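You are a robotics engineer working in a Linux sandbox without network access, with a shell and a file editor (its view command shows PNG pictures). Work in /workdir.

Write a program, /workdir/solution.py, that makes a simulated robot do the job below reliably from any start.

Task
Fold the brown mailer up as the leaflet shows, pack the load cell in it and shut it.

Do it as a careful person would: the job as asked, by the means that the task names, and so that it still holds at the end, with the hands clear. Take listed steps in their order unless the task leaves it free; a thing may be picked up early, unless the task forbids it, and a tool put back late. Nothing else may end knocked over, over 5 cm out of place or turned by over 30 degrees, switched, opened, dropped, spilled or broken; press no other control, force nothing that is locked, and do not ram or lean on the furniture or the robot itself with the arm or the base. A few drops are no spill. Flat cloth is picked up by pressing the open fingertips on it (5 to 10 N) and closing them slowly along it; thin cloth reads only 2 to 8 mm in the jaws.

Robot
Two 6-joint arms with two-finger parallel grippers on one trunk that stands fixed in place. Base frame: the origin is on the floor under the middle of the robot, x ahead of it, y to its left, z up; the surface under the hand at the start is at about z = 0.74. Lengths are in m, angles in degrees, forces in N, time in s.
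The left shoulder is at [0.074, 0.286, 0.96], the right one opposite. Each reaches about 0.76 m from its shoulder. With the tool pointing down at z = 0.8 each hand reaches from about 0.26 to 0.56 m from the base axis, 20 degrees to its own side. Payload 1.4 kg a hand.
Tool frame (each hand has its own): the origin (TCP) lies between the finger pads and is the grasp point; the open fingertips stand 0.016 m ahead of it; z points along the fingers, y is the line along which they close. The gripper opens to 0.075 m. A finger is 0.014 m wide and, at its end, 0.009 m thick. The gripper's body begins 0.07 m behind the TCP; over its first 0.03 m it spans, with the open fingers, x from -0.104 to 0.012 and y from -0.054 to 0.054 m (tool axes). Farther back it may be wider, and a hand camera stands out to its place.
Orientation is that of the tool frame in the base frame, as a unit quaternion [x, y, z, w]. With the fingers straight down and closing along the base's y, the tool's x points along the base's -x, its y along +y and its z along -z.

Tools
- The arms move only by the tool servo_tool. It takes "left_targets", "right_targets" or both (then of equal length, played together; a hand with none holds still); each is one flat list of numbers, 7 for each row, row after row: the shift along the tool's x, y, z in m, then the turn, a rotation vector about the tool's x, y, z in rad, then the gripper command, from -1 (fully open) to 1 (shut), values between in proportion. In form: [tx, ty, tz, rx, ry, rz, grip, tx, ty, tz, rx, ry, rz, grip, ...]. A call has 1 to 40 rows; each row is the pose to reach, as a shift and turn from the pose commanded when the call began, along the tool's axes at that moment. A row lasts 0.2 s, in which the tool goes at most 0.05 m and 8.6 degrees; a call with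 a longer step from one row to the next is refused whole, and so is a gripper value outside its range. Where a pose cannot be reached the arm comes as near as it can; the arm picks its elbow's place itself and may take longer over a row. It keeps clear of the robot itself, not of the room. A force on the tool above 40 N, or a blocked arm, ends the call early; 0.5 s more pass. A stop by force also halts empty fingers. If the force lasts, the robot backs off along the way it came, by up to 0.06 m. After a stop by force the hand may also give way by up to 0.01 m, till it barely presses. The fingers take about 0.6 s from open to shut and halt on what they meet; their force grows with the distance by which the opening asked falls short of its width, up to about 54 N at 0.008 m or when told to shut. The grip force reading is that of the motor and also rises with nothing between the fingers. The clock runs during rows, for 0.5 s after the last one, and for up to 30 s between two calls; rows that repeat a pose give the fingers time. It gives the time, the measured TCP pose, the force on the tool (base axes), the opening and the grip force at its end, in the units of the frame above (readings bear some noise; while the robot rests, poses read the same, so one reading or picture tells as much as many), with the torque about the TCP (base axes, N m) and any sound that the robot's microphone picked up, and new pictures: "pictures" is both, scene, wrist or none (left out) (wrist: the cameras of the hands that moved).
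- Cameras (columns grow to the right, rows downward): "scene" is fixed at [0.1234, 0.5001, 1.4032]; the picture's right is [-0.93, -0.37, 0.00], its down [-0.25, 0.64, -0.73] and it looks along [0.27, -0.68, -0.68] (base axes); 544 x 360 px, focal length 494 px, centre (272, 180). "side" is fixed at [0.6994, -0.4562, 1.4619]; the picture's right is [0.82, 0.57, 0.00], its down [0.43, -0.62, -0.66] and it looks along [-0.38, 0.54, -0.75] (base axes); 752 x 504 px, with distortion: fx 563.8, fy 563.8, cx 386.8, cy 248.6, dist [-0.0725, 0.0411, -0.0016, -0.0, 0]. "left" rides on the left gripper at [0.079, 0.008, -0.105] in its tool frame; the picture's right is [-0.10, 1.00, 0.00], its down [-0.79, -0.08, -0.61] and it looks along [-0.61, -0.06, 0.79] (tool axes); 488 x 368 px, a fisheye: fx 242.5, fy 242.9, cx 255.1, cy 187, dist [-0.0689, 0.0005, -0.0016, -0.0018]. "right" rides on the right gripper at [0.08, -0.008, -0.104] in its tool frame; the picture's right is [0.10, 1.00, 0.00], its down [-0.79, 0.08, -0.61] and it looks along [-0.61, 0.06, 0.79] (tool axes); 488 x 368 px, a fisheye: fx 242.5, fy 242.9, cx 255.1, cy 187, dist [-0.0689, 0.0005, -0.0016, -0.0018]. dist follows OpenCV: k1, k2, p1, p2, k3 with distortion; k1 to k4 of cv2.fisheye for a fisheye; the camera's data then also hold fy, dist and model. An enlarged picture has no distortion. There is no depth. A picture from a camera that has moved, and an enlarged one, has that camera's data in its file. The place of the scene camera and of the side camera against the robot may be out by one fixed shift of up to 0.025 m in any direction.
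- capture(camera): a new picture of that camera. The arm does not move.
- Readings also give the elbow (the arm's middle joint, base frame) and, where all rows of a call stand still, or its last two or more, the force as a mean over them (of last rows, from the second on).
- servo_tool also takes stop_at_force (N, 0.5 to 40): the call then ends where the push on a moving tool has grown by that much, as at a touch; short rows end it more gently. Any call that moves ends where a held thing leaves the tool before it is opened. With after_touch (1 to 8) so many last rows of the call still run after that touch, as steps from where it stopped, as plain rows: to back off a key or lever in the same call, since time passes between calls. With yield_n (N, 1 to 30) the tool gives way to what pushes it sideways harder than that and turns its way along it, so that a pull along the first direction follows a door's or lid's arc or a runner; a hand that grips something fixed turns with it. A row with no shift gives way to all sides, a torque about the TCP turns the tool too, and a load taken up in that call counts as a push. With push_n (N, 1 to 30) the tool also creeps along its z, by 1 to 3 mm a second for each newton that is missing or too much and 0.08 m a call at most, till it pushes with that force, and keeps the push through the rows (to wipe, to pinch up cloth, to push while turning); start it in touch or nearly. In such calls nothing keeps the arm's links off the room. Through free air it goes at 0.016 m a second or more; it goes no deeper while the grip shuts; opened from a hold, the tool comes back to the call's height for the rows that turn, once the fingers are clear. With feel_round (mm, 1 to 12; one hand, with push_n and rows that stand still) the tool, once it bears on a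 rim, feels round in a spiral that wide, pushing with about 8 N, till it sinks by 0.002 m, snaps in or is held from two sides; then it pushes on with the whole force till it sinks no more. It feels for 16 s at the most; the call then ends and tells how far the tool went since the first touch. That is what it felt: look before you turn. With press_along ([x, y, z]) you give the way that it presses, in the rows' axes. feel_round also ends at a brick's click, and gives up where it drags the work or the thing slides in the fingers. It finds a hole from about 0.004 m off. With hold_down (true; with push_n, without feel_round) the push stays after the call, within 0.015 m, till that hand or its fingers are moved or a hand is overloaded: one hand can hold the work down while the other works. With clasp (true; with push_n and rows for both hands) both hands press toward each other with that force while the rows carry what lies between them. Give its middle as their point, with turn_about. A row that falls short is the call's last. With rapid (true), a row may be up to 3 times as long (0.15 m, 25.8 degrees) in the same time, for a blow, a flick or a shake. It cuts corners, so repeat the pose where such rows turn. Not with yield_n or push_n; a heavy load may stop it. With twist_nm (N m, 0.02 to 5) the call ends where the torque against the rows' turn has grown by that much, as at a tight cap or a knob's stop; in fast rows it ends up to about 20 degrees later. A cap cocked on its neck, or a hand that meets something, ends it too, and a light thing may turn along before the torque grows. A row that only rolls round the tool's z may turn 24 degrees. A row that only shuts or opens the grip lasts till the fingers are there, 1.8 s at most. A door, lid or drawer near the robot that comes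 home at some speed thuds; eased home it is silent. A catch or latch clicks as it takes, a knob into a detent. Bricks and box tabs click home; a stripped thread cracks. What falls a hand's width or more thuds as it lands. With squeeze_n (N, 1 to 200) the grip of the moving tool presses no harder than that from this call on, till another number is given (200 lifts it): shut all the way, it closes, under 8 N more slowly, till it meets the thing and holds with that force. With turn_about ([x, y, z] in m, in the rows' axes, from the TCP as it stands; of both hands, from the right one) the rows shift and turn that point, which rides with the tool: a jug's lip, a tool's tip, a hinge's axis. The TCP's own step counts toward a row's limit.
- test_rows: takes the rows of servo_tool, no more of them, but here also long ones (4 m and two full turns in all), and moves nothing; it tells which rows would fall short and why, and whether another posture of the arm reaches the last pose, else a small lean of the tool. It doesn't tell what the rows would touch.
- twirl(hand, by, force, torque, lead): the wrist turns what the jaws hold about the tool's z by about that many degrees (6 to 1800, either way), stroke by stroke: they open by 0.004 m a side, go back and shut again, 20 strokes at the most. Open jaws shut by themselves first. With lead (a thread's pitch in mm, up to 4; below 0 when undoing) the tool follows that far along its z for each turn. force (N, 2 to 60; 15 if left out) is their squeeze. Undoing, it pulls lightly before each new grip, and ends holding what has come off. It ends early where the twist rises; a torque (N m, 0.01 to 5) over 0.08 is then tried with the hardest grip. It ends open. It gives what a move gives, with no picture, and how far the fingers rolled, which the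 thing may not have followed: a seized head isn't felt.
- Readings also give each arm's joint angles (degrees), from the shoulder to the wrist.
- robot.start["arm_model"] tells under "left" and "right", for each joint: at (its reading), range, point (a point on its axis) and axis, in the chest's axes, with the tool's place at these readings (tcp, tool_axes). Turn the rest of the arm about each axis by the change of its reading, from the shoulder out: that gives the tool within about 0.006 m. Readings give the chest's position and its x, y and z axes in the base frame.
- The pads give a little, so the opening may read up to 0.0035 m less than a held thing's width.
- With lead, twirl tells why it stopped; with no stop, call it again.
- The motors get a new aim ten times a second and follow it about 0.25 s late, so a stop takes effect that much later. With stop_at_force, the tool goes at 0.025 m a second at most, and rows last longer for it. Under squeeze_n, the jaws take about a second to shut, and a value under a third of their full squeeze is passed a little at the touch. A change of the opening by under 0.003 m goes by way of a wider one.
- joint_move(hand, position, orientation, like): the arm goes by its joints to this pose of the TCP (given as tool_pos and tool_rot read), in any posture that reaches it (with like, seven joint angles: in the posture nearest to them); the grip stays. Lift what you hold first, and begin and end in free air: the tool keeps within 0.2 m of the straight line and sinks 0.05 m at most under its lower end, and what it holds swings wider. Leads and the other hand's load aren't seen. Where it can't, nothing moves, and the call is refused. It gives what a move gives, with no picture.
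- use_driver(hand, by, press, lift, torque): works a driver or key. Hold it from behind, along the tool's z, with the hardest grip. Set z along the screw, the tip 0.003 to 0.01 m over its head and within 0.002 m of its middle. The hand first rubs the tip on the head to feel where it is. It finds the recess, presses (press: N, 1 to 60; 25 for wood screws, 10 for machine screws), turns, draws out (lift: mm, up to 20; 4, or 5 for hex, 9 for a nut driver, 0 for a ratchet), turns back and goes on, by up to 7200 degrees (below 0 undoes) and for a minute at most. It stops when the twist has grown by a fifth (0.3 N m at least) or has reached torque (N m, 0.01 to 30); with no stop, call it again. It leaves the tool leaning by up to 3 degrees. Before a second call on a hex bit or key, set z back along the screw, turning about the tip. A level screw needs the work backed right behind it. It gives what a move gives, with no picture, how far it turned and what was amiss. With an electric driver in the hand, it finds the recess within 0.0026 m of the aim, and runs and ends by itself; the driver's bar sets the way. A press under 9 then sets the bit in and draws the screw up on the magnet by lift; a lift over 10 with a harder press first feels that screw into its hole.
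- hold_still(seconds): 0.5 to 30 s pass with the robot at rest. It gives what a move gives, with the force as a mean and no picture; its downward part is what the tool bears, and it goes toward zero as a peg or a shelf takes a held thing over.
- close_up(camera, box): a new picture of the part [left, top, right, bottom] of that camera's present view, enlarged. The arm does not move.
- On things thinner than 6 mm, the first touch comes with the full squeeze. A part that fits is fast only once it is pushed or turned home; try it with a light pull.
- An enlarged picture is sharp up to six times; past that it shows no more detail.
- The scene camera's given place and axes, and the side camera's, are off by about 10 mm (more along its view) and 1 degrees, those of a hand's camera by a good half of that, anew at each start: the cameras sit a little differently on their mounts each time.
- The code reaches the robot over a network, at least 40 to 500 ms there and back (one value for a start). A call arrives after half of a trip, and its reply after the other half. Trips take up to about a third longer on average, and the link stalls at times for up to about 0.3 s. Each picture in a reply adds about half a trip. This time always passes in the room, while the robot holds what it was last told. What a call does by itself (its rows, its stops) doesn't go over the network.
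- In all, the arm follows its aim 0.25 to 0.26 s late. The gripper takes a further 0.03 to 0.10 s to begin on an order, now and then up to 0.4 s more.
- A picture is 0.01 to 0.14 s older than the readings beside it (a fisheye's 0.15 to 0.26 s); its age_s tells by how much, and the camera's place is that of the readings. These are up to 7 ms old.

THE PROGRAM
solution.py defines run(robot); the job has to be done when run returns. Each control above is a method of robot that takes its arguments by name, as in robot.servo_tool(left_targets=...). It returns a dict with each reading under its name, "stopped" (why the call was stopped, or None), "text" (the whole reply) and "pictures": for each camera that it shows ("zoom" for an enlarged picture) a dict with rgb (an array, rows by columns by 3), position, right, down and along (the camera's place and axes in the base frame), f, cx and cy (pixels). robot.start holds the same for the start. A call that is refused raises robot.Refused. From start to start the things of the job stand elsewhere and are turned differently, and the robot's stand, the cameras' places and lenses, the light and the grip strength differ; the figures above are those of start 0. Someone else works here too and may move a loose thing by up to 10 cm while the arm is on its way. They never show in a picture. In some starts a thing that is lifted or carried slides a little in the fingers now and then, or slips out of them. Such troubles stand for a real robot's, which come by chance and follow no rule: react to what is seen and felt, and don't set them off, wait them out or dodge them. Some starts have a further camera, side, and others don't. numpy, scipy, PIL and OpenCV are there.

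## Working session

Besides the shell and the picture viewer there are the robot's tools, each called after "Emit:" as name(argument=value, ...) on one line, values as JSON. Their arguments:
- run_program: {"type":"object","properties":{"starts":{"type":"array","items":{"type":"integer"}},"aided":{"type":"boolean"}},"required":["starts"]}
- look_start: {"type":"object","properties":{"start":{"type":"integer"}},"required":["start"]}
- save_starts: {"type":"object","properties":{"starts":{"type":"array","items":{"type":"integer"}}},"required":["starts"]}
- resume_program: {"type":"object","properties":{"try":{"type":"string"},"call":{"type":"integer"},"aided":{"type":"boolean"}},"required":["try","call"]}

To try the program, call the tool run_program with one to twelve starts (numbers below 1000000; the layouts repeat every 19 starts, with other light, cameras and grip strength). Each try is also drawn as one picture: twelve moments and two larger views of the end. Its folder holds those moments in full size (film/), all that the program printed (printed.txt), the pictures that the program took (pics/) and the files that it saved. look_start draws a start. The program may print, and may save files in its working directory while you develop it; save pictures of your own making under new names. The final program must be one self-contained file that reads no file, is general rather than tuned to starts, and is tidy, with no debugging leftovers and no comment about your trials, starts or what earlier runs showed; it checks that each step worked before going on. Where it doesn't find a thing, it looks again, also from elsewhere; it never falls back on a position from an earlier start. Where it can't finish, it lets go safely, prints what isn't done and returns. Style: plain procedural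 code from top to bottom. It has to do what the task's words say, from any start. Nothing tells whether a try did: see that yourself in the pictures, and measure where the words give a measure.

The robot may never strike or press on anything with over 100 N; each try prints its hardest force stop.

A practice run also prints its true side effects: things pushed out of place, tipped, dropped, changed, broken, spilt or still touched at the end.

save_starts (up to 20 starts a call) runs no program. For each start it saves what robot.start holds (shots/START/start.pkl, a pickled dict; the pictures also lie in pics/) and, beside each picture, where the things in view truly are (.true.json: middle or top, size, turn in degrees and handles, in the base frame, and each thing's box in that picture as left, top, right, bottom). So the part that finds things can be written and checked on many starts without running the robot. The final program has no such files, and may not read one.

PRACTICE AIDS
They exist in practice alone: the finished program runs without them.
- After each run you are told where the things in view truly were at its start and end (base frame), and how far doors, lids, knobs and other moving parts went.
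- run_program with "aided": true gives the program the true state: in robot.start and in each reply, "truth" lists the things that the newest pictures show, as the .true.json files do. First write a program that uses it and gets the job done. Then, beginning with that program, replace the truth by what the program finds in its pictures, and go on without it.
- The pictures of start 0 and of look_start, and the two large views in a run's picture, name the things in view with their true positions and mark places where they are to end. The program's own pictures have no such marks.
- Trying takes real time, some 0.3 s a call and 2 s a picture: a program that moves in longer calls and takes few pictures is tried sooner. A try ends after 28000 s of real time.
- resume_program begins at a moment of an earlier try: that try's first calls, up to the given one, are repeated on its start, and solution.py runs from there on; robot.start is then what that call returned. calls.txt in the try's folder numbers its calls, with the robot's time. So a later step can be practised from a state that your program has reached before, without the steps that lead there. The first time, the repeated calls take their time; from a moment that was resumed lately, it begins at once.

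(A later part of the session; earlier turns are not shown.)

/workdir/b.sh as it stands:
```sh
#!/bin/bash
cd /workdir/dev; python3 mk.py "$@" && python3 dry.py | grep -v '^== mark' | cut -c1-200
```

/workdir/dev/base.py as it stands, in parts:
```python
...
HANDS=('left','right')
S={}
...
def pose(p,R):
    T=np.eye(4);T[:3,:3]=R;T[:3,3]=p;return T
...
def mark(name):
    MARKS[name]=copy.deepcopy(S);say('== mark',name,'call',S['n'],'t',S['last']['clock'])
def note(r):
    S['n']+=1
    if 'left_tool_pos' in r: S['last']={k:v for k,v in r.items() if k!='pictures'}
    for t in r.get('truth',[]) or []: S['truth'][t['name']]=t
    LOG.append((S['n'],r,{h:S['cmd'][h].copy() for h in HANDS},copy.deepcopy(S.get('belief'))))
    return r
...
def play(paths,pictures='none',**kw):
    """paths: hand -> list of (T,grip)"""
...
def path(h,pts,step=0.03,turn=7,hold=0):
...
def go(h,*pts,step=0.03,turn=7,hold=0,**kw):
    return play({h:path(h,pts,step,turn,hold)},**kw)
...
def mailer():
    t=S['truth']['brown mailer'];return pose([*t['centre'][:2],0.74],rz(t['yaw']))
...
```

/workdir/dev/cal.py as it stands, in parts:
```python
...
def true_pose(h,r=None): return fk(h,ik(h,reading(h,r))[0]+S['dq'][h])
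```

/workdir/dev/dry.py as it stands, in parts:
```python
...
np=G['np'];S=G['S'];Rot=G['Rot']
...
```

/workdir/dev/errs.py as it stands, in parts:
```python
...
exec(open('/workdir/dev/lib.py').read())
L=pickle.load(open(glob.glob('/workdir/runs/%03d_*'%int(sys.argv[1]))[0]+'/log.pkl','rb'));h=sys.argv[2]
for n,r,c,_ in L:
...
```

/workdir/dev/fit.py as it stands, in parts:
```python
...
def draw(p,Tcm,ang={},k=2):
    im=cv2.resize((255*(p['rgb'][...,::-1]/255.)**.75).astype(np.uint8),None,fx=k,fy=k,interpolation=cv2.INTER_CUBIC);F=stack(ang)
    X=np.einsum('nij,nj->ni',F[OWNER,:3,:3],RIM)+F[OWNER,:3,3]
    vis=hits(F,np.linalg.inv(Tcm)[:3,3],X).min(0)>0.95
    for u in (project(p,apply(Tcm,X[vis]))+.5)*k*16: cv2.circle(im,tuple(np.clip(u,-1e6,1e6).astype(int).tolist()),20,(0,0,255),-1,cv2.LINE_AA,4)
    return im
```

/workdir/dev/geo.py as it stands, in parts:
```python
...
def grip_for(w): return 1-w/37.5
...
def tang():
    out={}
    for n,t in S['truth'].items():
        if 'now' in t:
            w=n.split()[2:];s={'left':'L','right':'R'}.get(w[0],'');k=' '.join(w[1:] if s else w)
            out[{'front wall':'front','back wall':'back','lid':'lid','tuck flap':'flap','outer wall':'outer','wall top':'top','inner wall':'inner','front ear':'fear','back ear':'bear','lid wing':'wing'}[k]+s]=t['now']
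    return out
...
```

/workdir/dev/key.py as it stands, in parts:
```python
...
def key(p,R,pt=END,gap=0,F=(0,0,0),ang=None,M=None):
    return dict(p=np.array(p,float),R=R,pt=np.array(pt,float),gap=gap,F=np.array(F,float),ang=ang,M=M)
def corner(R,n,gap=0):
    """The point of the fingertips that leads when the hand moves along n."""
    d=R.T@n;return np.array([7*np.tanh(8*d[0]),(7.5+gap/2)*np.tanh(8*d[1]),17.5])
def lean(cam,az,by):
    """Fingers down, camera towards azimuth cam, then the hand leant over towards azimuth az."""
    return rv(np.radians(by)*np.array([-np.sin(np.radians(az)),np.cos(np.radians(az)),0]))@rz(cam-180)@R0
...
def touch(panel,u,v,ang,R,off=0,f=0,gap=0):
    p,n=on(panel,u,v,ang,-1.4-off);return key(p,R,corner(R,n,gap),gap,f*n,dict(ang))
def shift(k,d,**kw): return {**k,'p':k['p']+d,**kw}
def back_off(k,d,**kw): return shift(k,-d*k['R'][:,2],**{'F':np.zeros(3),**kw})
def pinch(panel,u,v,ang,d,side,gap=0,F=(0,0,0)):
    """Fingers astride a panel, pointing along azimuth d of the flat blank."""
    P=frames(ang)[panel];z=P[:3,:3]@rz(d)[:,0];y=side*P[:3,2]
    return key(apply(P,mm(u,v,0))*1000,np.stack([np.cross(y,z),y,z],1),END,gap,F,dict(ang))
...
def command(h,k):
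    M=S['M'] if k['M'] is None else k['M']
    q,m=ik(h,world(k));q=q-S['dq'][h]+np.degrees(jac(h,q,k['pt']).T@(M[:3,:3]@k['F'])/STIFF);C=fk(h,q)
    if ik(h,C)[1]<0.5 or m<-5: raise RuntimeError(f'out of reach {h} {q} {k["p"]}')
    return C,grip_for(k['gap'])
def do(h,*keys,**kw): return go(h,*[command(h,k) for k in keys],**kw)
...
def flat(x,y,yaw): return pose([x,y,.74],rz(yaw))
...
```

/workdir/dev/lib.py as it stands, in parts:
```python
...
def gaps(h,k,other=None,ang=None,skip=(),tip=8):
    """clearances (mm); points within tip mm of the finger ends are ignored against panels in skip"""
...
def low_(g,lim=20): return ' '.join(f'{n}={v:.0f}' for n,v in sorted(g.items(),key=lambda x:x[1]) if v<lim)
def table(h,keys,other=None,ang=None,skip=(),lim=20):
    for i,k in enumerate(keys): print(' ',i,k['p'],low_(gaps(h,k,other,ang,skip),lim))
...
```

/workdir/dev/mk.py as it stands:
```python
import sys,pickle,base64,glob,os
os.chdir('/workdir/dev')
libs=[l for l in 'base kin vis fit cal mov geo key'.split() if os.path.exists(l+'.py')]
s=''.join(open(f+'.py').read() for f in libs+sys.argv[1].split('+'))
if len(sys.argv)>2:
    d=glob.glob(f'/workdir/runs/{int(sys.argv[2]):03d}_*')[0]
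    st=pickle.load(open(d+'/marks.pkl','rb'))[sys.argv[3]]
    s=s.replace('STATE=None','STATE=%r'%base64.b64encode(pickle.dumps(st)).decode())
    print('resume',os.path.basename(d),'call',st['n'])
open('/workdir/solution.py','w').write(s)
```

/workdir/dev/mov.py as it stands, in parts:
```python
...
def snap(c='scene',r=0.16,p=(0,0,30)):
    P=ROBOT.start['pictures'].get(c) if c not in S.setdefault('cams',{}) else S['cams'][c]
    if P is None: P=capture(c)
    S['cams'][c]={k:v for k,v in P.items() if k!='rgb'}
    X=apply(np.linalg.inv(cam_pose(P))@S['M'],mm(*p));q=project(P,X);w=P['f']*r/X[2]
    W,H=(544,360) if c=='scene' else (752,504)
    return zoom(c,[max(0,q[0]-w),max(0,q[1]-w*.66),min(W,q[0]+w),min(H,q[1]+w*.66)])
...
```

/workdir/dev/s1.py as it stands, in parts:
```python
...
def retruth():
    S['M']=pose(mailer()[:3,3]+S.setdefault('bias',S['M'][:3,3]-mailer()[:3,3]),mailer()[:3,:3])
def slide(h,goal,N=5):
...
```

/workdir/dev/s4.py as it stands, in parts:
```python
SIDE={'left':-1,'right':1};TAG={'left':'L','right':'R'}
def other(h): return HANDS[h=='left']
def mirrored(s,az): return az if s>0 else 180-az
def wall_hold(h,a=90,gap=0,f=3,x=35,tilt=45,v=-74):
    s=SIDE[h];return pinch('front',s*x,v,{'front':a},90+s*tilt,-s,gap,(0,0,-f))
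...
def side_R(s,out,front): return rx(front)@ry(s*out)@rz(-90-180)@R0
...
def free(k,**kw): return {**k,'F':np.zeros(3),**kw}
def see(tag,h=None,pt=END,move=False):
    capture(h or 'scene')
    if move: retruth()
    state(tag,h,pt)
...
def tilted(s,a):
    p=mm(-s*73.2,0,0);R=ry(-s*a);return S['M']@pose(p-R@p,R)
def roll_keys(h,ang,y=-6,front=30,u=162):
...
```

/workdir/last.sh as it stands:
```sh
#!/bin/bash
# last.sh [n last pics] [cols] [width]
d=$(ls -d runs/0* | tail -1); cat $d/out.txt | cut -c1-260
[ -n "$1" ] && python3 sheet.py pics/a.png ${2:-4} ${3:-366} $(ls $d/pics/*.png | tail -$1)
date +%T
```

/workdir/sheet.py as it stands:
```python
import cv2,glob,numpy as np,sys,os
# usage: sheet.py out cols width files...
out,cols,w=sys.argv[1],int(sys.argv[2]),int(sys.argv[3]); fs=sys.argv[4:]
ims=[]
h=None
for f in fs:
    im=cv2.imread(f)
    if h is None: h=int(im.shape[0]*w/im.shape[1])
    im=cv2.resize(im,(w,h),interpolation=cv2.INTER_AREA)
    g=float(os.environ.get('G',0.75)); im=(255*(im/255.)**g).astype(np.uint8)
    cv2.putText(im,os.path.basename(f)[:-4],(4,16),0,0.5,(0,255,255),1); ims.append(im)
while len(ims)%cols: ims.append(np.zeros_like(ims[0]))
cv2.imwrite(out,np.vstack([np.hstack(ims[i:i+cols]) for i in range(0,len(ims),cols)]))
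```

```bash
cd /workdir/dev; cat > a13.py <<'E'
exec(open('/workdir/dev/lib.py').read());exec(open('s3.py').read());exec(open('s4.py').read())
S['dq']={h:np.zeros(6) for h in HANDS}
for M in (flat(.43,.03,-90),flat(.43,.15,-90)):
  S['M']=M
  for outer in (0,50):
    A={'front':90,'back':66,'fearL':80,'bearL':80,'fearR':80,'bearR':80,'outerR':outer,'topR':3 if outer else 0}
    for x,tilt,v in ((35,45,-74),(30,45,-74),(40,38,-74),(45,35,-76)):
        k={**wall_hold('right',90,30,x=x,tilt=tilt,v=v),'ang':A}
        print(outer,x,tilt,low_(gaps('right',k,wall_hold('left'),skip=('front',)),25),'|',low_(gaps('right',shift(back_off(k,25),(0,0,15)),wall_hold('left'),skip=('front',)),15))
E
python3 a13.py
```

```text
0 35 45 fearR=6 hands=10 front=14 base=23 | 
0 30 45 hands=5 fearR=10 front=14 base=23 | 
0 40 38 hands=3 fearR=7 front=14 base=24 | 
0 45 35 hands=3 fearR=6 front=14 | 
50 35 45 fearR=6 hands=10 front=14 innerR=19 base=23 | 
50 30 45 hands=5 fearR=10 front=14 innerR=15 base=23 | 
50 40 38 hands=3 fearR=7 front=14 innerR=23 base=24 | 
50 45 35 hands=3 fearR=6 front=14 innerR=23 | 
0 35 45 fearR=6 hands=10 front=14 base=23 | 
0 30 45 hands=5 fearR=10 front=14 base=23 | 
0 40 38 hands=3 fearR=7 front=14 base=24 | 
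0 45 35 hands=3 fearR=6 front=14 | 
50 35 45 fearR=6 hands=10 front=14 innerR=19 base=23 | 
50 30 45 hands=5 fearR=10 front=14 innerR=15 base=23 | 
50 40 38 hands=3 fearR=7 front=14 innerR=23 base=24 | 
50 45 35 hands=3 fearR=6 front=14 innerR=23 | 
```

```bash
cd /workdir/dev; cat > a13.py <<'E'
exec(open('/workdir/dev/lib.py').read());exec(open('s3.py').read());exec(open('s4.py').read())
S['dq']={h:np.zeros(6) for h in HANDS}
for M in (flat(.43,.03,-90),):
  S['M']=M
  for outer in (52,):
    A={'front':90,'back':66,'fearL':80,'bearL':80,'fearR':80,'bearR':80,'outerR':outer,'topR':3 if outer else 0}
    for x,tilt,v in ((35,45,-77),(33,48,-77),(35,48,-78),(32,50,-77),(30,52,-77),(38,45,-79)):
        k={**wall_hold('right',90,26,x=x,tilt=tilt,v=v),'ang':A}
        g=gaps('right',k,wall_hold('left',x=x,tilt=tilt,v=v),skip=('front',))
        print(outer,x,tilt,v,low_(g,25),'table',g['table'],g['reach'])
E
python3 a13.py
```

```text
52 35 45 -77 fearR=8 hands=10 front=12 innerR=21 table 43.238834764831815 50.711230834266665
52 33 48 -77 fearR=8 front=12 innerR=18 hands=18 table 35.06665379115803 48.0495156651219
52 35 48 -78 fearR=7 front=12 innerR=17 hands=22 table 36.06665379115803 47.92149605875713
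52 32 50 -77 fearR=7 front=12 innerR=15 hands=25 table 29.616134444108155 46.25927556205156
52 30 52 -77 fearR=7 front=12 innerR=14 table=24 tipz=24 table 24.171443500340175 44.54655181781103
52 38 45 -79 fearR=8 front=12 hands=16 innerR=20 table 45.238834764831815 50.533909491014356
```

```bash
cd /workdir/dev; cat > s5.py <<'E'
def wall_hold(h,a=90,gap=0,f=3,x=33,tilt=48,v=-77):
    s=SIDE[h];return pinch('front',s*x,v,{'front':a},90+s*tilt,-s,gap,(0,0,-f))
def ear_keys(h,wall,ang,to=155):
    s=SIDE[h];name=wall[0]+'ear'+TAG[h];A=lambda a:{**ang,name:a};L=lambda c,az,by:lean(mirrored(s,c),mirrored(s,az),by)
    if wall=='front':
        return [touch(name,s*99,-63,A(0),L(-20,-10,46),12)]+[touch(name,s*99,-63,A(a),L(-20,-10,46),f=1.5) for a in np.linspace(10,to,9)]
    R=lambda a:L(np.interp(a,[0,50],[-75,-90]),np.interp(a,[10,60],[0,-60]),45)
    return [touch(name,s*99,68,A(0),R(0),18)]+[touch(name,s*99,68,A(a),R(a),f=1.5) for a in np.linspace(10,to,9)]
def fold_ear(h,wall):
    ks=ear_keys(h,wall,tang());s=SIDE[h]
    do(h,shift(ks[0],(s*50,0,60)),shift(ks[0],(s*30,0,8)),ks[0])
    do(h,*ks[1:],step=.012,hold=6);see(wall+' ear',h,ks[-1]['pt'])
    do(h,*[free(k) for k in ks[-1:3:-2]],shift(free(ks[4]),(s*40,0,40)));see('  rest',h)
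def handover(h):
    o=other(h);k=wall_hold(h,90,28,0)
    do(h,shift(back_off(k,50),(0,0,50)),shift(back_off(k,25),(0,0,15)),k)
    do(h,wall_hold(h),squeeze_n=45,hold=1)
    T=S['cmd'][o];g=grip_for(26)
    go(o,(T,g),squeeze_n=200);go(o,T@pose([0,0,-.025],np.eye(3)),pose([0,0,.04],np.eye(3))@T@pose([0,0,-.05],np.eye(3)));see('handed',h,move=True)
def go_under(h,hold):
    o=other(h);s=SIDE[h];ks=roll_keys(h,{**tang(),'front':76});R=ks[0]['R'];pt=corner(R,[0,0,-1])
    do(h,key((s*215,-8,80),R,pt),key((s*205,-8,4),R,pt))
    do(o,hold,{**hold,'M':tilted(s,11)},hold=1)
    do(h,key((s*166,-8,4),R,pt))
    play({o:path(o,[command(o,hold)],.01),h:path(h,[command(h,ks[0])],.01)})
    return ks
E
cat > a14.py <<'E'
exec(open('/workdir/dev/lib.py').read());[exec(open(f+'.py').read(),globals()) for f in('s3','s4','s5')]
S['dq']={h:np.zeros(6) for h in HANDS};S['M']=flat(.43,.06,-90)
for wall,A in (('back',{'front':88,'back':66}),('front',{'front':88,'back':66,'bearL':80})):
    table('left',ear_keys('left',wall,A),wall_hold('right'),skip=(wall[0]+'earL',),lim=14)
E
python3 a14.py
```

```text
  0 [-99.   71.5  15.4] tipz=5 bearL=12
  1 [-98.8  50.5  24.8] bearL=-1 outerL=14
  2 [-96.3  42.5  28.3] bearL=-1 wingL=14
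  3 [-91.1  35.6  31.4] bearL=-1
  4 [-83.9  30.6  33.6] bearL=-1
  5 [-75.3  27.8  34.9] bearL=2
  6 [-66.3  27.7  34.9] bearL=4
  7 [-57.6  30.1  33.9] bearL=6
  8 [-50.1  34.8  31.7] bearL=8
  9 [-44.7  41.5  28.8] bearL=8 back=9 base=12
  0 [-99.  -58.1  19.9] fearL=8 tipz=10
  1 [-98.8 -41.   20.5] fearL=-1 outerL=7 tipz=10
  2 [-96.3 -32.3  20.8] fearL=0 outerL=8 tipz=11
  3 [-91.1 -24.8  21.1] fearL=1 outerL=8 tipz=11
  4 [-83.9 -19.3  21.3] fearL=1 outerL=8 tipz=11
  5 [-75.3 -16.3  21.4] fearL=1 outerL=7 tipz=9 bearL=13
  6 [-66.3 -16.1  21.4] fearL=1 outerL=6 base=9 tipz=9 bearL=13
  7 [-57.6 -18.8  21.3] fearL=2 base=6 outerL=6 tipz=9
  8 [-50.1 -24.   21.1] fearL=2 base=6 tipz=9 front=9 outerL=11
  9 [-44.7 -31.2  20.9] fearL=0 front=1 base=11
```

```bash
cd /workdir/dev; cat > e16.py <<'E'
def main():
    fold_ear('left','back');fold_ear('left','front')
    handover('left')
    fold_ear('right','back');fold_ear('right','front');mark('ears')
    ks=go_under('right',wall_hold('left',76))
    do('right',*ks[1:4],step=.015,hold=1);do('left',wall_hold('left',90),hold=1)
    k=touch('outerR',112,-6,{'outerR':92},side_R(1,45,20),f=2)
    do('right',ks[4],hold=2);see('outer up','right',move=True)
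    do('right',*[free(k) for k in ks[3:1:-1]],back_off(ks[2],40),shift(back_off(ks[2],40),(0,0,60)));see('outer rest','right')
    handover('right');mark('hand3');snap('scene',.2)
E
cd ..; ./b.sh s1+s3+s4+s5+e16 33 heldR
```

```text
resume 033_start10 call 87
DRY 104 {'ltable': -3}
DRY 105 {'ltable': -3}
```

```bash
cd /workdir/dev; sed -i 's/tilted(s,11)},hold=1)$/tilted(s,8)},hold=1);see("tilted",h)/' s5.py; sed -i "s/wall_hold('left',76)/wall_hold('left',84)/" e16.py; cd ..; ./b.sh s1+s3+s4+s5+e16 33 heldR
```

```text
resume 033_start10 call 87
```

Emit:
resume_program(try="033_start10", call=87, aided=true)

```text
start 10: the program ran to its end; ended at 257 s after 42 calls; force stops 0; side effects: cell box front is still touched; picture: runs/046_start10/film.png
truly, at the start (base frame, m): brown mailer middle [0.4, 0.043, 0.741], turned -73.0 degrees; load cell middle [0.547, -0.141, 0.758], turned 27.0 degrees; brown mailer inside top [0.404, 0.044, 0.743], turned -73.0 degrees; brown mailer left front ear middle [0.31, 0.108, 0.741], turned to -0.0 degrees (shut 90.0, open 0.0); red cable nut middle [0.435, -0.377, 0.897], turned -90.0 degrees; brown mailer left outer wall middle [0.371, 0.137, 0.741], turned to -0.0 degrees (shut 90.0, open 0.0); cable bushing middle [0.435, -0.377, 0.881], turned -90.0 degrees; brown mailer left wall top middle [0.363, 0.163, 0.741], turned to -0.0 degrees (shut 90.0, open 0.0); brown mailer front wall middle [0.335, 0.023, 0.741], turned to 0.0 degrees (shut 90.0, open 0.0); blue head plate middle [0.435, -0.377, 0.869], turned -90.0 degrees; brown mailer left inner wall middle [0.355, 0.189, 0.741], turned to -0.0 degrees (shut 90.0, open 0.0); rubber middle [0.435, -0.377, 0.855], turned -90.0 degrees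; neck disc middle [0.435, -0.377, 0.842], turned -90.0 degrees; brown mailer left back ear middle [0.438, 0.148, 0.741], turned to 0.0 degrees (shut 90.0, open 0.0); rubber middle [0.435, -0.377, 0.83], turned -90.0 degrees; brown mailer back wall middle [0.466, 0.064, 0.741], turned to -0.0 degrees (shut 90.0, open 0.0)
truly, at the end (base frame, m): brown mailer middle [0.445, 0.091, 0.742], turned -84.0 degrees; load cell middle [0.55, -0.131, 0.758], turned 19.0 degrees; brown mailer inside top [0.449, 0.092, 0.743], turned -84.0 degrees; brown mailer right front ear middle [0.427, 0.017, 0.765], turned to 83.5 degrees (shut 90.0, open 0.0); brown mailer front wall middle [0.401, 0.087, 0.766], turned to 89.6 degrees (shut 90.0, open 0.0); brown mailer right outer wall middle [0.455, 0.0, 0.758], turned to 40.3 degrees (shut 90.0, open 0.0); brown mailer right wall top middle [0.457, -0.021, 0.776], turned to 2.8 degrees (shut 90.0, open 0.0); brown mailer left front ear middle [0.399, 0.174, 0.765], turned to 23.5 degrees (shut 90.0, open 0.0); brown mailer right back ear middle [0.499, 0.015, 0.769], turned to 51.9 degrees (shut 90.0, open 0.0); brown mailer right inner wall middle [0.459, -0.041, 0.794], turned to 1.3 degrees (shut 90.0, open 0.0); brown mailer back wall middle [0.503, 0.098, 0.762], turned to 54.2 degrees (shut 90.0, open 0.0); brown mailer left outer wall middle [0.435, 0.189, 0.742], turned to 0.9 degrees (shut 90.0, open 0.0); brown mailer left wall top middle [0.432, 0.217, 0.743], turned to 1.3 degrees (shut 90.0, open 0.0); brown mailer left inner wall middle [0.429, 0.243, 0.744], turned to 0.2 degrees (shut 90.0, open 0.0); brown mailer left back ear middle [0.493, 0.185, 0.761], turned to 0.9 degrees (shut 90.0, open 0.0); brown mailer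 right lid wing middle [0.55, 0.023, 0.816], turned to 0.5 degrees (shut 90.0, open 0.0)
truly, parts that move: brown mailer left front ear turns from 90 (shut) to 0 (open) degrees: -0 at the start, -0 to 139.6 on the way, 23.5 at the end; brown mailer left outer wall turns from 90 (shut) to 0 (open) degrees: -0 at the start, -0 to 3.4 on the way, 0.9 at the end; brown mailer left wall top turns from 90 (shut) to 0 (open) degrees: -0 at the start, -0 to 3.5 on the way, 1.3 at the end; brown mailer front wall turns from 90 (shut) to 0 (open) degrees: 0 at the start, 0 to 91.4 on the way, 89.6 at the end; brown mailer left inner wall turns from 90 (shut) to 0 (open) degrees: -0 at the start, -0 to 0.2 on the way, 0.2 at the end; brown mailer left back ear turns from 90 (shut) to 0 (open) degrees: 0 at the start, 0 to 1.1 on the way, 0.9 at the end; brown mailer back wall turns from 90 (shut) to 0 (open) degrees: -0 at the start, -0 to 121.7 on the way, 54.2 at the end; brown mailer right outer wall turns from 90 (shut) to 0 (open) degrees: -0 at the start, -0 to 90.6 on the way, 40.3 at the end
```

```bash
cd /workdir; ./last.sh 12
```

```text
back ear t 196.0 l [-43.9  47.1  34. ] F [ 0.8  1.4 -1.8] | front=86 back=64 | [0.444, 0.094, 0.742] -88.0 0
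  rest t 198.0 l [-130.5   36.9   72.5] F [-0.8 -1.3  2.2] | front=86 back=64 | [0.443, 0.094, 0.742] -88.0 0
front ear t 206.2 l [-45.3 -33.2  18.4] F [ 0.  -1.5  1.3] | fearL=140 front=86 back=64 | [0.443, 0.094, 0.742] -88.0 0
  rest t 208.2 l [-126.9  -30.    55. ] F [-0.4 -0.   1.3] | fearL=75 front=86 back=64 | [0.443, 0.094, 0.742] -88.0 0
handed t 213.9 l [-39.  -43.7  34.1] F [-0.   0.3 -3.1] | fearL=2 front=88 back=64 | [0.443, 0.09, 0.743] -87.0 1
back ear t 222.8 r [84.2 63.7 29.4] F [-7.4  1.1 -3.7] | fearL=4 front=91 back=78 bearR=50 wingR=6 | [0.448, 0.103, 0.742] -83.0 0
  rest t 224.8 r [131.2  38.8  73.3] F [ 1.1 -1.4  1.8] | fearL=4 front=91 back=70 bearR=26 | [0.447, 0.102, 0.742] -84.0 0
front ear t 232.7 r [ 53.2 -27.4  20.3] F [-3.9 -0.7 -2.5] | fearL=3 front=91 back=70 fearR=146 bearR=26 | [0.447, 0.102, 0.741] -84.0 0
  rest t 234.7 r [125.3 -25.1  53.5] F [ 1.  -0.3  1.4] | fearL=3 front=90 back=70 fearR=80 bearR=26 | [0.447, 0.101, 0.741] -84.0 0
== mark ears call 112 t 234.7
tilted t 239.6 r [201.5  -2.3  14.8] F [-0.9 -0.2 -0.9] | fearL=3 outerL=3 topL=4 front=83 back=68 fearR=80 bearR=26 | [0.447, 0.092, 0.753] -85.0 7
outer up t 246.7 r [ 74.7 -11.4  79.3] F [-3.4  1.5 -1.3] | fearL=3 front=88 back=46 outerR=91 fearR=90 bearR=91 topR=16 innerR=13 | [0.447, 0.09, 0.742] -85.0 0
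outer rest t 249.2 r [155.1 -19.6 149.1] F [ 0.8 -0.2  1.1] | fearL=3 front=88 back=54 outerR=42 fearR=82 bearR=91 topR=3 | [0.446, 0.09, 0.741] -85.0 0
handed t 256.5 r [ 40.9 -45.7  24.8] F [-0.4 -0.3 -1.1] | fearL=24 front=90 back=54 outerR=40 fearR=84 bearR=52 topR=3 | [0.445, 0.091, 0.742] -84.0 0
== mark hand3 call 128 t 256.5
== mark end call 129 t 256.5
10:25:21
```

View /workdir/pics/a.png

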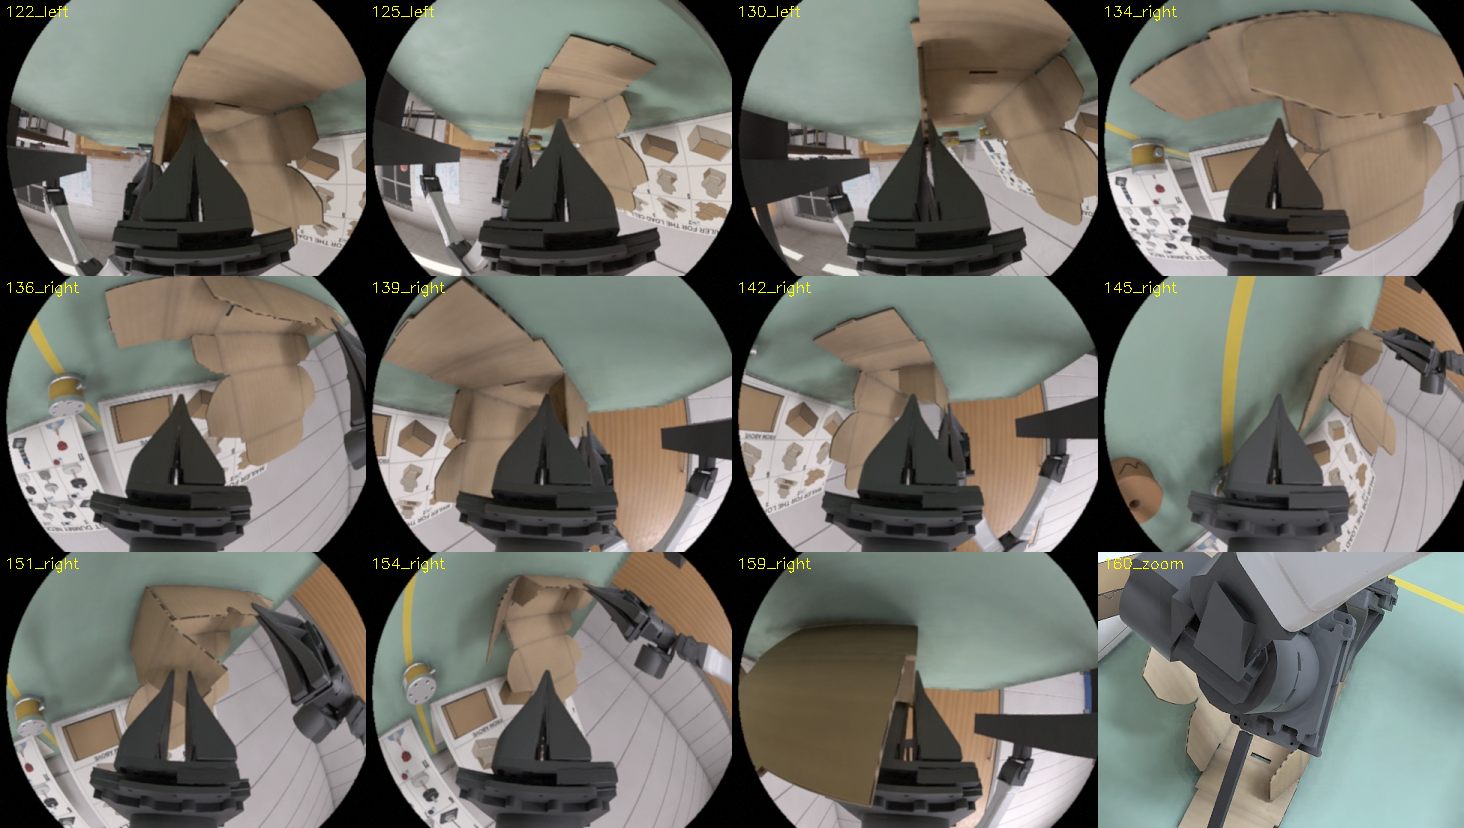

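View /workdir/runs/046_start10/film.png

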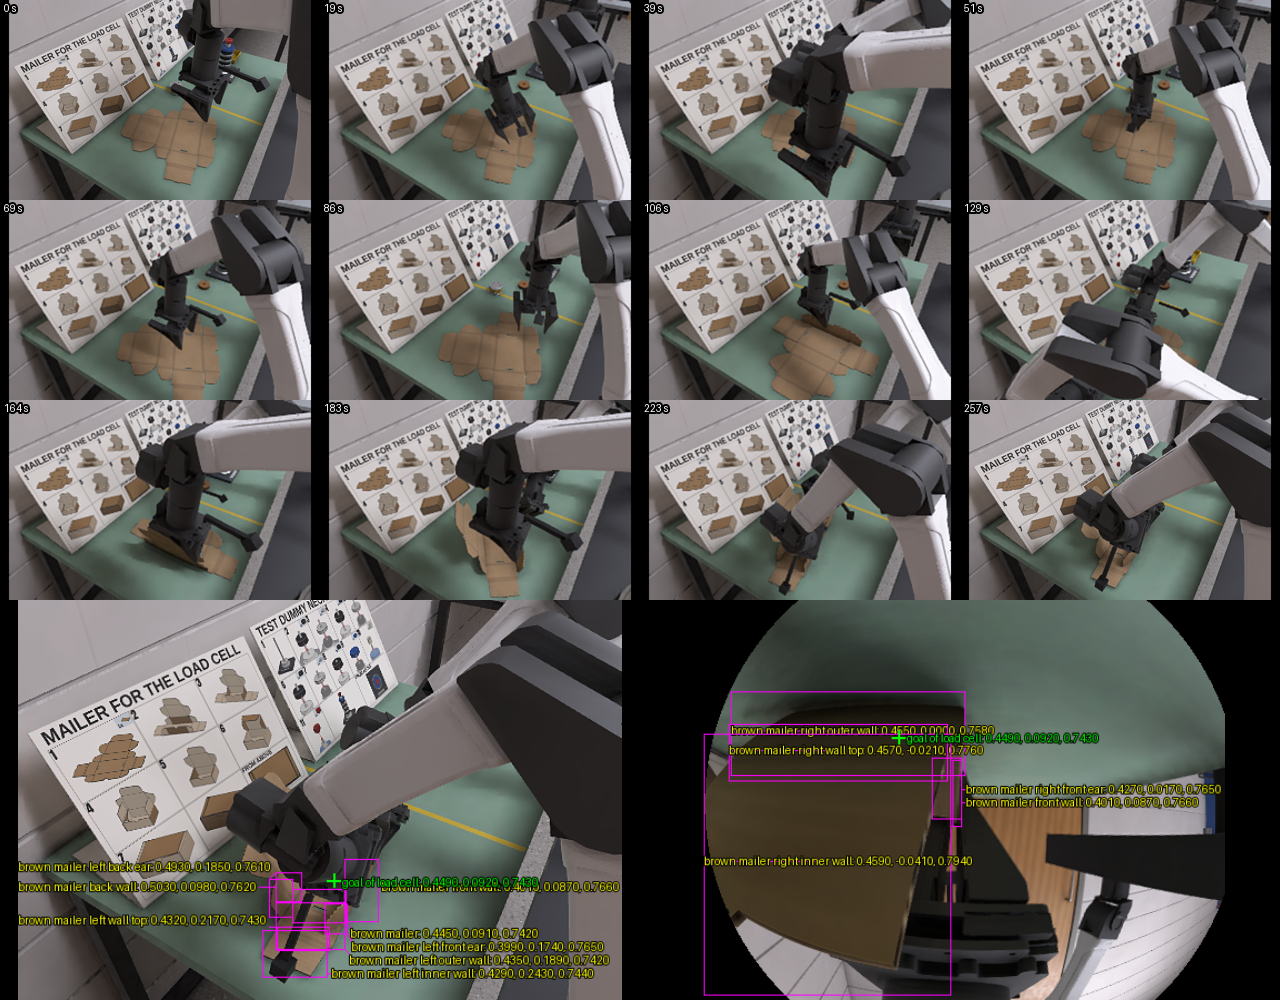

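```bash
cd /workdir/dev; cat > over.py <<'E'
# over.py RUN call,call,... : believed model drawn on the wrist pictures
import sys,glob
exec(open('/workdir/dev/lib.py').read())
d=glob.glob(f'/workdir/runs/{int(sys.argv[1]):03d}_*')[0];S.update(pickle.load(open(d+'/marks.pkl','rb'))['end'])
LOG=pickle.load(open(d+'/log.pkl','rb'));want=[int(x) for x in sys.argv[2].split(',')] if len(sys.argv)>2 else None;ims=[];S['truth']={}
for n,r,c,b in LOG:
    if 'left_tool_pos' in r:S['last']=r
    for t in r.get('truth',[]) or []:S['truth'][t['name']]=t
    for h,p in (r.get('pictures') or {}).items():
        if h in HANDS and 'brown mailer' in S['truth']:
            if want is None: print(n,h,end='; ')
            elif n in want:
                M=pose(mailer()[:3,3]+S['bias'],mailer()[:3,:3]);A=tang();A.setdefault('back',64)
                im=draw(p,np.linalg.inv(true_pose(h)@S['X'][h])@M,A,2)[:,130:880];cv2.putText(im,str(n)+h,(5,20),0,.7,(0,255,255),2);ims.append(im)
if ims: cv2.imwrite('/workdir/pics/a.png',np.hstack(ims))
print(S['bias'],S['dq'])
E
python3 over.py 46
```

```text
90 left; 92 left; 95 left; 97 left; 102 left; 105 right; 107 right; 110 right; 112 right; 115 right; 121 right; 123 right; 128 right; [0. 0. 0.] {'left': array([ 1.8, -0.9,  1.1, -3. ,  0.6, -2.1]), 'right': array([-0.4, -0.1,  0.8,  0.8,  3.4,  1.6])}
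```

```bash
cd /workdir/dev; python3 over.py 46 90,92
```

```text
[0. 0. 0.] {'left': array([ 1.8, -0.9,  1.1, -3. ,  0.6, -2.1]), 'right': array([-0.4, -0.1,  0.8,  0.8,  3.4,  1.6])}
```

View /workdir/pics/a.png

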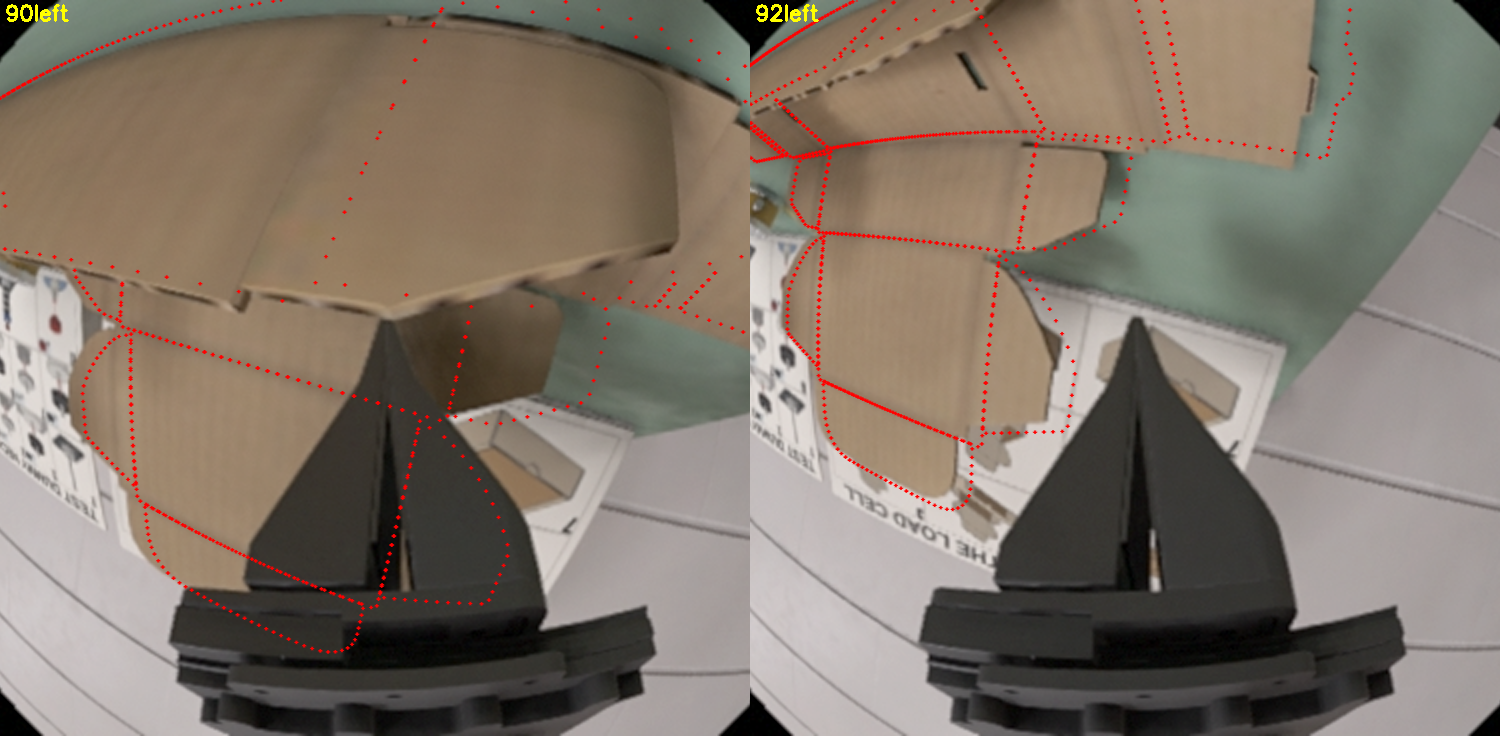

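```bash
cd /workdir/dev; head -20 ../runs/008_start10/out.txt | cut -c1-250; cat errs.py; python3 - <<'E'
exec(open('lib.py').read())
import glob
for run,m in ((8,'cal'),(23,'s1'),(25,'s2'),(28,'carried'),(32,'back'),(33,'heldR')):
    S.update(pickle.load(open(glob.glob('/workdir/runs/%03d_*'%run)[0]+'/marks.pkl','rb'))[m]);print(run,S['M'][:3,3]*1000,np.degrees(np.arctan2(S['M'][1,0],S['M'][0,0])),S['truth']['brown mailer'],S.get('bias'))
E
```

```text
jm left t 1.2 read [272.2 301.7 999.4] err [ 2.2  1.7 -0.6] rot [ 0.7 -0.1  0.1] F [5.8, -1.6, 3.7]
jm right t 2.5 read [ 272.8 -299.6  999. ] err [ 2.8  0.4 -1. ] rot [ 0.3 -0.3  0.1] F [5.2, -0.8, 2.1]
left [-0.2 -0.4  0.4  0.  -0.3  0.2]
left [ 0.1  0.1 -0.1  0.1  0.3 -0.2]
left [-0.2 -0.2 -0.1  0.4 -0.2  0.1]
left [ 0.1  0.4  0.1 -0.  -0.4 -0.3]
left [ 0.1 -0.3  0.2 -0.2  0.3  0.2]
left [-0.3  0.4 -0.4  0.3 -0.5 -0.1]
right [-0.2 -0.6  0.7 -0.6 -0.1  0.1]
right [-0.2  0.5 -0.2  0.2 -0.3  0. ]
right [ 0.2 -0.5  0.2  0.   0.3 -0.1]
right [-0.2  0.7  0.   0.3  0.3  0.3]
right [-0.2 -0.7  0.6 -0.4 -0.1 -0. ]
right [ 0.1  0.4 -0.4  0.4  0.4  0.3]
cal [ 8.5 -0.1 -1.2] {'left': array([ 1.8, -0.9,  1.1, -3. ,  0.6, -2.1]), 'right': array([-0.4, -0.1,  0.8,  0.8,  3.4,  1.6])} [-1.8 -0.3 13.6 -0.2  0.1  0.2] [ 7.2  1.6  1.2 -0.4  0.3  0.5]
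[1.5 1.4 0.7 0.6 0.7 1. ] 3.1202605038481437 [ 0.3  0.  -0.2  0.   0.2  0.  -0.2  0. ]
== mark cal call 16 t 48.2
left 3 [-2.4 -2.4 -2.3  0.8 -1.8 -2.1] [6.2, -5.0, -0.3]
left -3 [1.  5.7 1.2 2.4 1.9 0.6] [0.3, -0.3, -2.7]
left -2.75 [ 1.3  3.1  1.  -1.9  1.2 -1.8] [-5.5, 4.4, -1.9]
import sys,glob
exec(open('/workdir/dev/lib.py').read())
L=pickle.load(open(glob.glob('/workdir/runs/%03d_*'%int(sys.argv[1]))[0]+'/log.pkl','rb'));h=sys.argv[2]
for n,r,c,_ in L:
    if h+'_tool_pos' in r:
        q=ik(h,c[h])[0];print(n,r['clock'],q,joints(h,r)-q,(reading(h,r)[:3,3]-c[h][:3,3])*1000,r[h+'_wrist_force'])
8 [402.4  34.8 740. ] -74.24145410718361 {'name': 'brown mailer', 'centre': [0.4, 0.043, 0.741], 'size': [0.146, 0.088, 0.003], 'yaw': -73.0, 'tilt': 0, 'foot_top_z': [0.74, 0.743]} None
23 [371.3  89.2 739.2] -65.701296791019 {'name': 'brown mailer', 'centre': [0.366, 0.096, 0.741], 'size': [0.146, 0.088, 0.003], 'yaw': -64.0, 'tilt': 0, 'foot_top_z': [0.74, 0.743]} [ 0. -0.  0.]
25 [366.8  92.  739.2] -66.15914729973075 {'name': 'brown mailer', 'centre': [0.371, 0.103, 0.741], 'size': [0.146, 0.088, 0.003], 'yaw': -64.0, 'tilt': 0, 'foot_top_z': [0.74, 0.743]} [ 0. -0.  0.]
28 [397.  96. 740.] 1.0 {'name': 'brown mailer', 'centre': [0.397, 0.096, 0.742], 'size': [0.146, 0.088, 0.003], 'yaw': 1.0, 'tilt': 0, 'foot_top_z': [0.74, 0.744]} [0. 0. 0.]
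32 [396.  89. 740.] -1.0 {'name': 'brown mailer', 'centre': [0.396, 0.089, 0.741], 'size': [0.146, 0.088, 0.003], 'yaw': -1.0, 'tilt': 0, 'foot_top_z': [0.74, 0.743]} [0. 0. 0.]
33 [446.  96. 740.] -88.0 {'name': 'brown mailer', 'centre': [0.446, 0.096, 0.742], 'size': [0.146, 0.088, 0.003], 'yaw': -88.0, 'tilt': 1, 'foot_top_z': [0.74, 0.745]} [0. 0. 0.]
```

```bash
cd /workdir/dev; python3 - <<'E'
s=open('s1.py').read()
s=s.replace("""    S['M']=pose(mailer()[:3,3]+S.setdefault('bias',S['M'][:3,3]-mailer()[:3,3]),mailer()[:3,:3])""","""    S['M']=gauge()@mailer()
def gauge(): return flat(.4024,.0348,-74.24)@np.linalg.inv(flat(.4,.043,-73))""")
open('s1.py','w').write(s)
s=open('over.py').read()
s=s.replace("M=pose(mailer()[:3,3]+S['bias'],mailer()[:3,:3])","M=flat(.4024,.0348,-74.24)@np.linalg.inv(flat(.4,.043,-73))@mailer()").replace("print(S['bias'],S['dq'])","")
open('over.py','w').write(s)
s=open('s5.py').read()
s=s.replace("x=33,tilt=48,v=-77","x=31,tilt=48,v=-80").replace("wall_hold(h,90,28,0)","wall_hold(h,90,22,0)").replace("grip_for(26)","grip_for(20)")
open('s5.py','w').write(s)
s=open('e16.py').read()
s=s.replace("def main():\n","def main():\n    retruth()\n").replace("wall_hold('left',84)","wall_hold('left',87)")
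open('e16.py','w').write(s)
E
cd ..; ./b.sh s1+s3+s4+s5+e16 33 heldR
```

```text
resume 033_start10 call 87
```

Emit:
resume_program(try="033_start10", call=87, aided=true)

```text
start 10: the program ran to its end; ended at 258 s after 42 calls; force stops 0; side effects: cell box front is still touched; cell box right front ear is still touched; picture: runs/047_start10/film.png
truly, at the start (base frame, m): brown mailer middle [0.4, 0.043, 0.741], turned -73.0 degrees; load cell middle [0.547, -0.141, 0.758], turned 27.0 degrees; brown mailer inside top [0.404, 0.044, 0.743], turned -73.0 degrees; brown mailer left front ear middle [0.31, 0.108, 0.741], turned to -0.0 degrees (shut 90.0, open 0.0); red cable nut middle [0.435, -0.377, 0.897], turned -90.0 degrees; brown mailer left outer wall middle [0.371, 0.137, 0.741], turned to -0.0 degrees (shut 90.0, open 0.0); cable bushing middle [0.435, -0.377, 0.881], turned -90.0 degrees; brown mailer left wall top middle [0.363, 0.163, 0.741], turned to -0.0 degrees (shut 90.0, open 0.0); brown mailer front wall middle [0.335, 0.023, 0.741], turned to 0.0 degrees (shut 90.0, open 0.0); blue head plate middle [0.435, -0.377, 0.869], turned -90.0 degrees; brown mailer left inner wall middle [0.355, 0.189, 0.741], turned to -0.0 degrees (shut 90.0, open 0.0); rubber middle [0.435, -0.377, 0.855], turned -90.0 degrees; neck disc middle [0.435, -0.377, 0.842], turned -90.0 degrees; brown mailer left back ear middle [0.438, 0.148, 0.741], turned to 0.0 degrees (shut 90.0, open 0.0); rubber middle [0.435, -0.377, 0.83], turned -90.0 degrees; brown mailer back wall middle [0.466, 0.064, 0.741], turned to -0.0 degrees (shut 90.0, open 0.0)
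truly, at the end (base frame, m): brown mailer middle [0.444, 0.082, 0.742], turned -88.0 degrees; load cell middle [0.547, -0.141, 0.758], turned 26.0 degrees; brown mailer right front ear middle [0.421, 0.009, 0.765], turned to 82.9 degrees (shut 90.0, open 0.0); brown mailer front wall middle [0.4, 0.08, 0.766], turned to 89.3 degrees (shut 90.0, open 0.0); brown mailer right outer wall middle [0.447, -0.01, 0.757], turned to 39.0 degrees (shut 90.0, open 0.0); brown mailer right wall top middle [0.448, -0.032, 0.775], turned to 1.3 degrees (shut 90.0, open 0.0); brown mailer left front ear middle [0.414, 0.159, 0.765], turned to 63.8 degrees (shut 90.0, open 0.0); brown mailer right back ear middle [0.488, 0.01, 0.771], turned to 77.8 degrees (shut 90.0, open 0.0); brown mailer right inner wall middle [0.449, -0.052, 0.793], turned to 1.4 degrees (shut 90.0, open 0.0); brown mailer back wall middle [0.501, 0.084, 0.762], turned to 57.1 degrees (shut 90.0, open 0.0); brown mailer left outer wall middle [0.44, 0.18, 0.742], turned to 1.0 degrees (shut 90.0, open 0.0); brown mailer left back ear middle [0.482, 0.156, 0.771], turned to 80.4 degrees (shut 90.0, open 0.0); brown mailer left wall top middle [0.439, 0.208, 0.743], turned to 0.0 degrees (shut 90.0, open 0.0); brown mailer left inner wall middle [0.438, 0.235, 0.743], turned to -0.0 degrees (shut 90.0, open 0.0); brown mailer right lid wing middle [0.541, 0.006, 0.818], turned to 0.1 degrees (shut 90.0, open 0.0); brown mailer left lid wing middle [0.535, 0.165, 0.818], turned to 0.8 degrees (shut 90.0, open 0.0)
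truly, parts that move: brown mailer left front ear turns from 90 (shut) to 0 (open) degrees: -0 at the start, -0 to 149 on the way, 63.8 at the end; brown mailer left outer wall turns from 90 (shut) to 0 (open) degrees: -0 at the start, -0 to 7.4 on the way, 1 at the end; brown mailer left wall top turns from 90 (shut) to 0 (open) degrees: -0 at the start, -0 to -0 on the way, 0 at the end; brown mailer front wall turns from 90 (shut) to 0 (open) degrees: 0 at the start, 0 to 89.3 on the way, 89.3 at the end; brown mailer left inner wall turns from 90 (shut) to 0 (open) degrees: -0 at the start, -0 to -0 on the way, -0 at the end; brown mailer left back ear turns from 90 (shut) to 0 (open) degrees: 0 at the start, 0 to 149 on the way, 80.4 at the end; brown mailer back wall turns from 90 (shut) to 0 (open) degrees: -0 at the start, -0 to 64.1 on the way, 57.1 at the end; brown mailer right front ear turns from 90 (shut) to 0 (open) degrees: 0.2 at the start, 0.2 to 146.3 on the way, 82.9 at the end
```

```bash
cd /workdir; ./last.sh 12
```

```text
back ear t 196.1 l [-46.3  48.3  34.8] F [ 1.7  2.  -2.7] | front=86 bearL=149 back=57 | [0.444, 0.094, 0.742] -88.0 0
  rest t 198.2 l [-130.9   35.8   72.5] F [-0.6 -0.7  1.4] | front=86 bearL=81 back=57 | [0.444, 0.094, 0.742] -88.0 0
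front ear t 206.5 l [-48.4 -37.5  16.2] F [ 1.  -0.8  0.7] | fearL=149 front=86 bearL=81 back=57 | [0.444, 0.094, 0.742] -88.0 0
  rest t 208.5 l [-126.1  -29.3   54.8] F [-0.9 -0.3  1.7] | fearL=81 front=86 bearL=81 back=57 | [0.444, 0.093, 0.742] -88.0 0
handed t 214.4 l [-41.2 -46.6  34. ] F [-0.7  0.2 -1.8] | fearL=81 front=88 bearL=80 back=58 | [0.442, 0.085, 0.744] -89.0 2
back ear t 223.2 r [46.1 48.9 35.6] F [-2.5  2.4 -3.4] | fearL=81 front=89 bearL=80 back=56 bearR=144 | [0.444, 0.089, 0.742] -88.0 0
  rest t 225.2 r [131.2  42.5  75. ] F [ 1.1 -1.3  1.7] | fearL=81 front=89 bearL=80 back=56 bearR=78 | [0.444, 0.089, 0.742] -88.0 0
front ear t 233.1 r [ 49.3 -30.9  20. ] F [-2.4 -0.9 -1.4] | fearL=81 front=89 bearL=80 back=57 fearR=146 bearR=78 | [0.447, 0.092, 0.742] -88.0 0
  rest t 235.1 r [124.  -26.8  54.2] F [ 1.7 -0.5  2. ] | fearL=81 front=89 bearL=80 back=57 fearR=79 bearR=78 | [0.447, 0.092, 0.742] -88.0 0
== mark ears call 112 t 235.1
tilted t 240.2 r [201.2  -3.6  13.2] F [-0.9  0.2 -0.7] | fearL=81 outerL=7 front=85 bearL=80 back=57 fearR=79 bearR=78 | [0.445, 0.083, 0.752] -88.0 7
outer up t 247.2 r [68.2 -7.  81.9] F [-2.2  1.1 -1. ] | fearL=81 front=88 bearL=80 back=57 outerR=90 fearR=90 bearR=90 topR=13 innerR=11 | [0.444, 0.082, 0.742] -88.0 0
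outer rest t 249.9 r [155.  -18.9 149.5] F [ 1.  -0.4  1.3] | fearL=81 front=88 bearL=80 back=57 outerR=45 fearR=83 bearR=78 | [0.444, 0.082, 0.742] -88.0 0
handed t 257.7 r [ 37.5 -47.6  29. ] F [-0.3 -0.1 -1.4] | fearL=64 front=89 bearL=80 back=57 outerR=39 fearR=83 bearR=78 | [0.444, 0.082, 0.742] -88.0 0
== mark hand3 call 128 t 257.7
== mark end call 129 t 257.7
10:33:05
```

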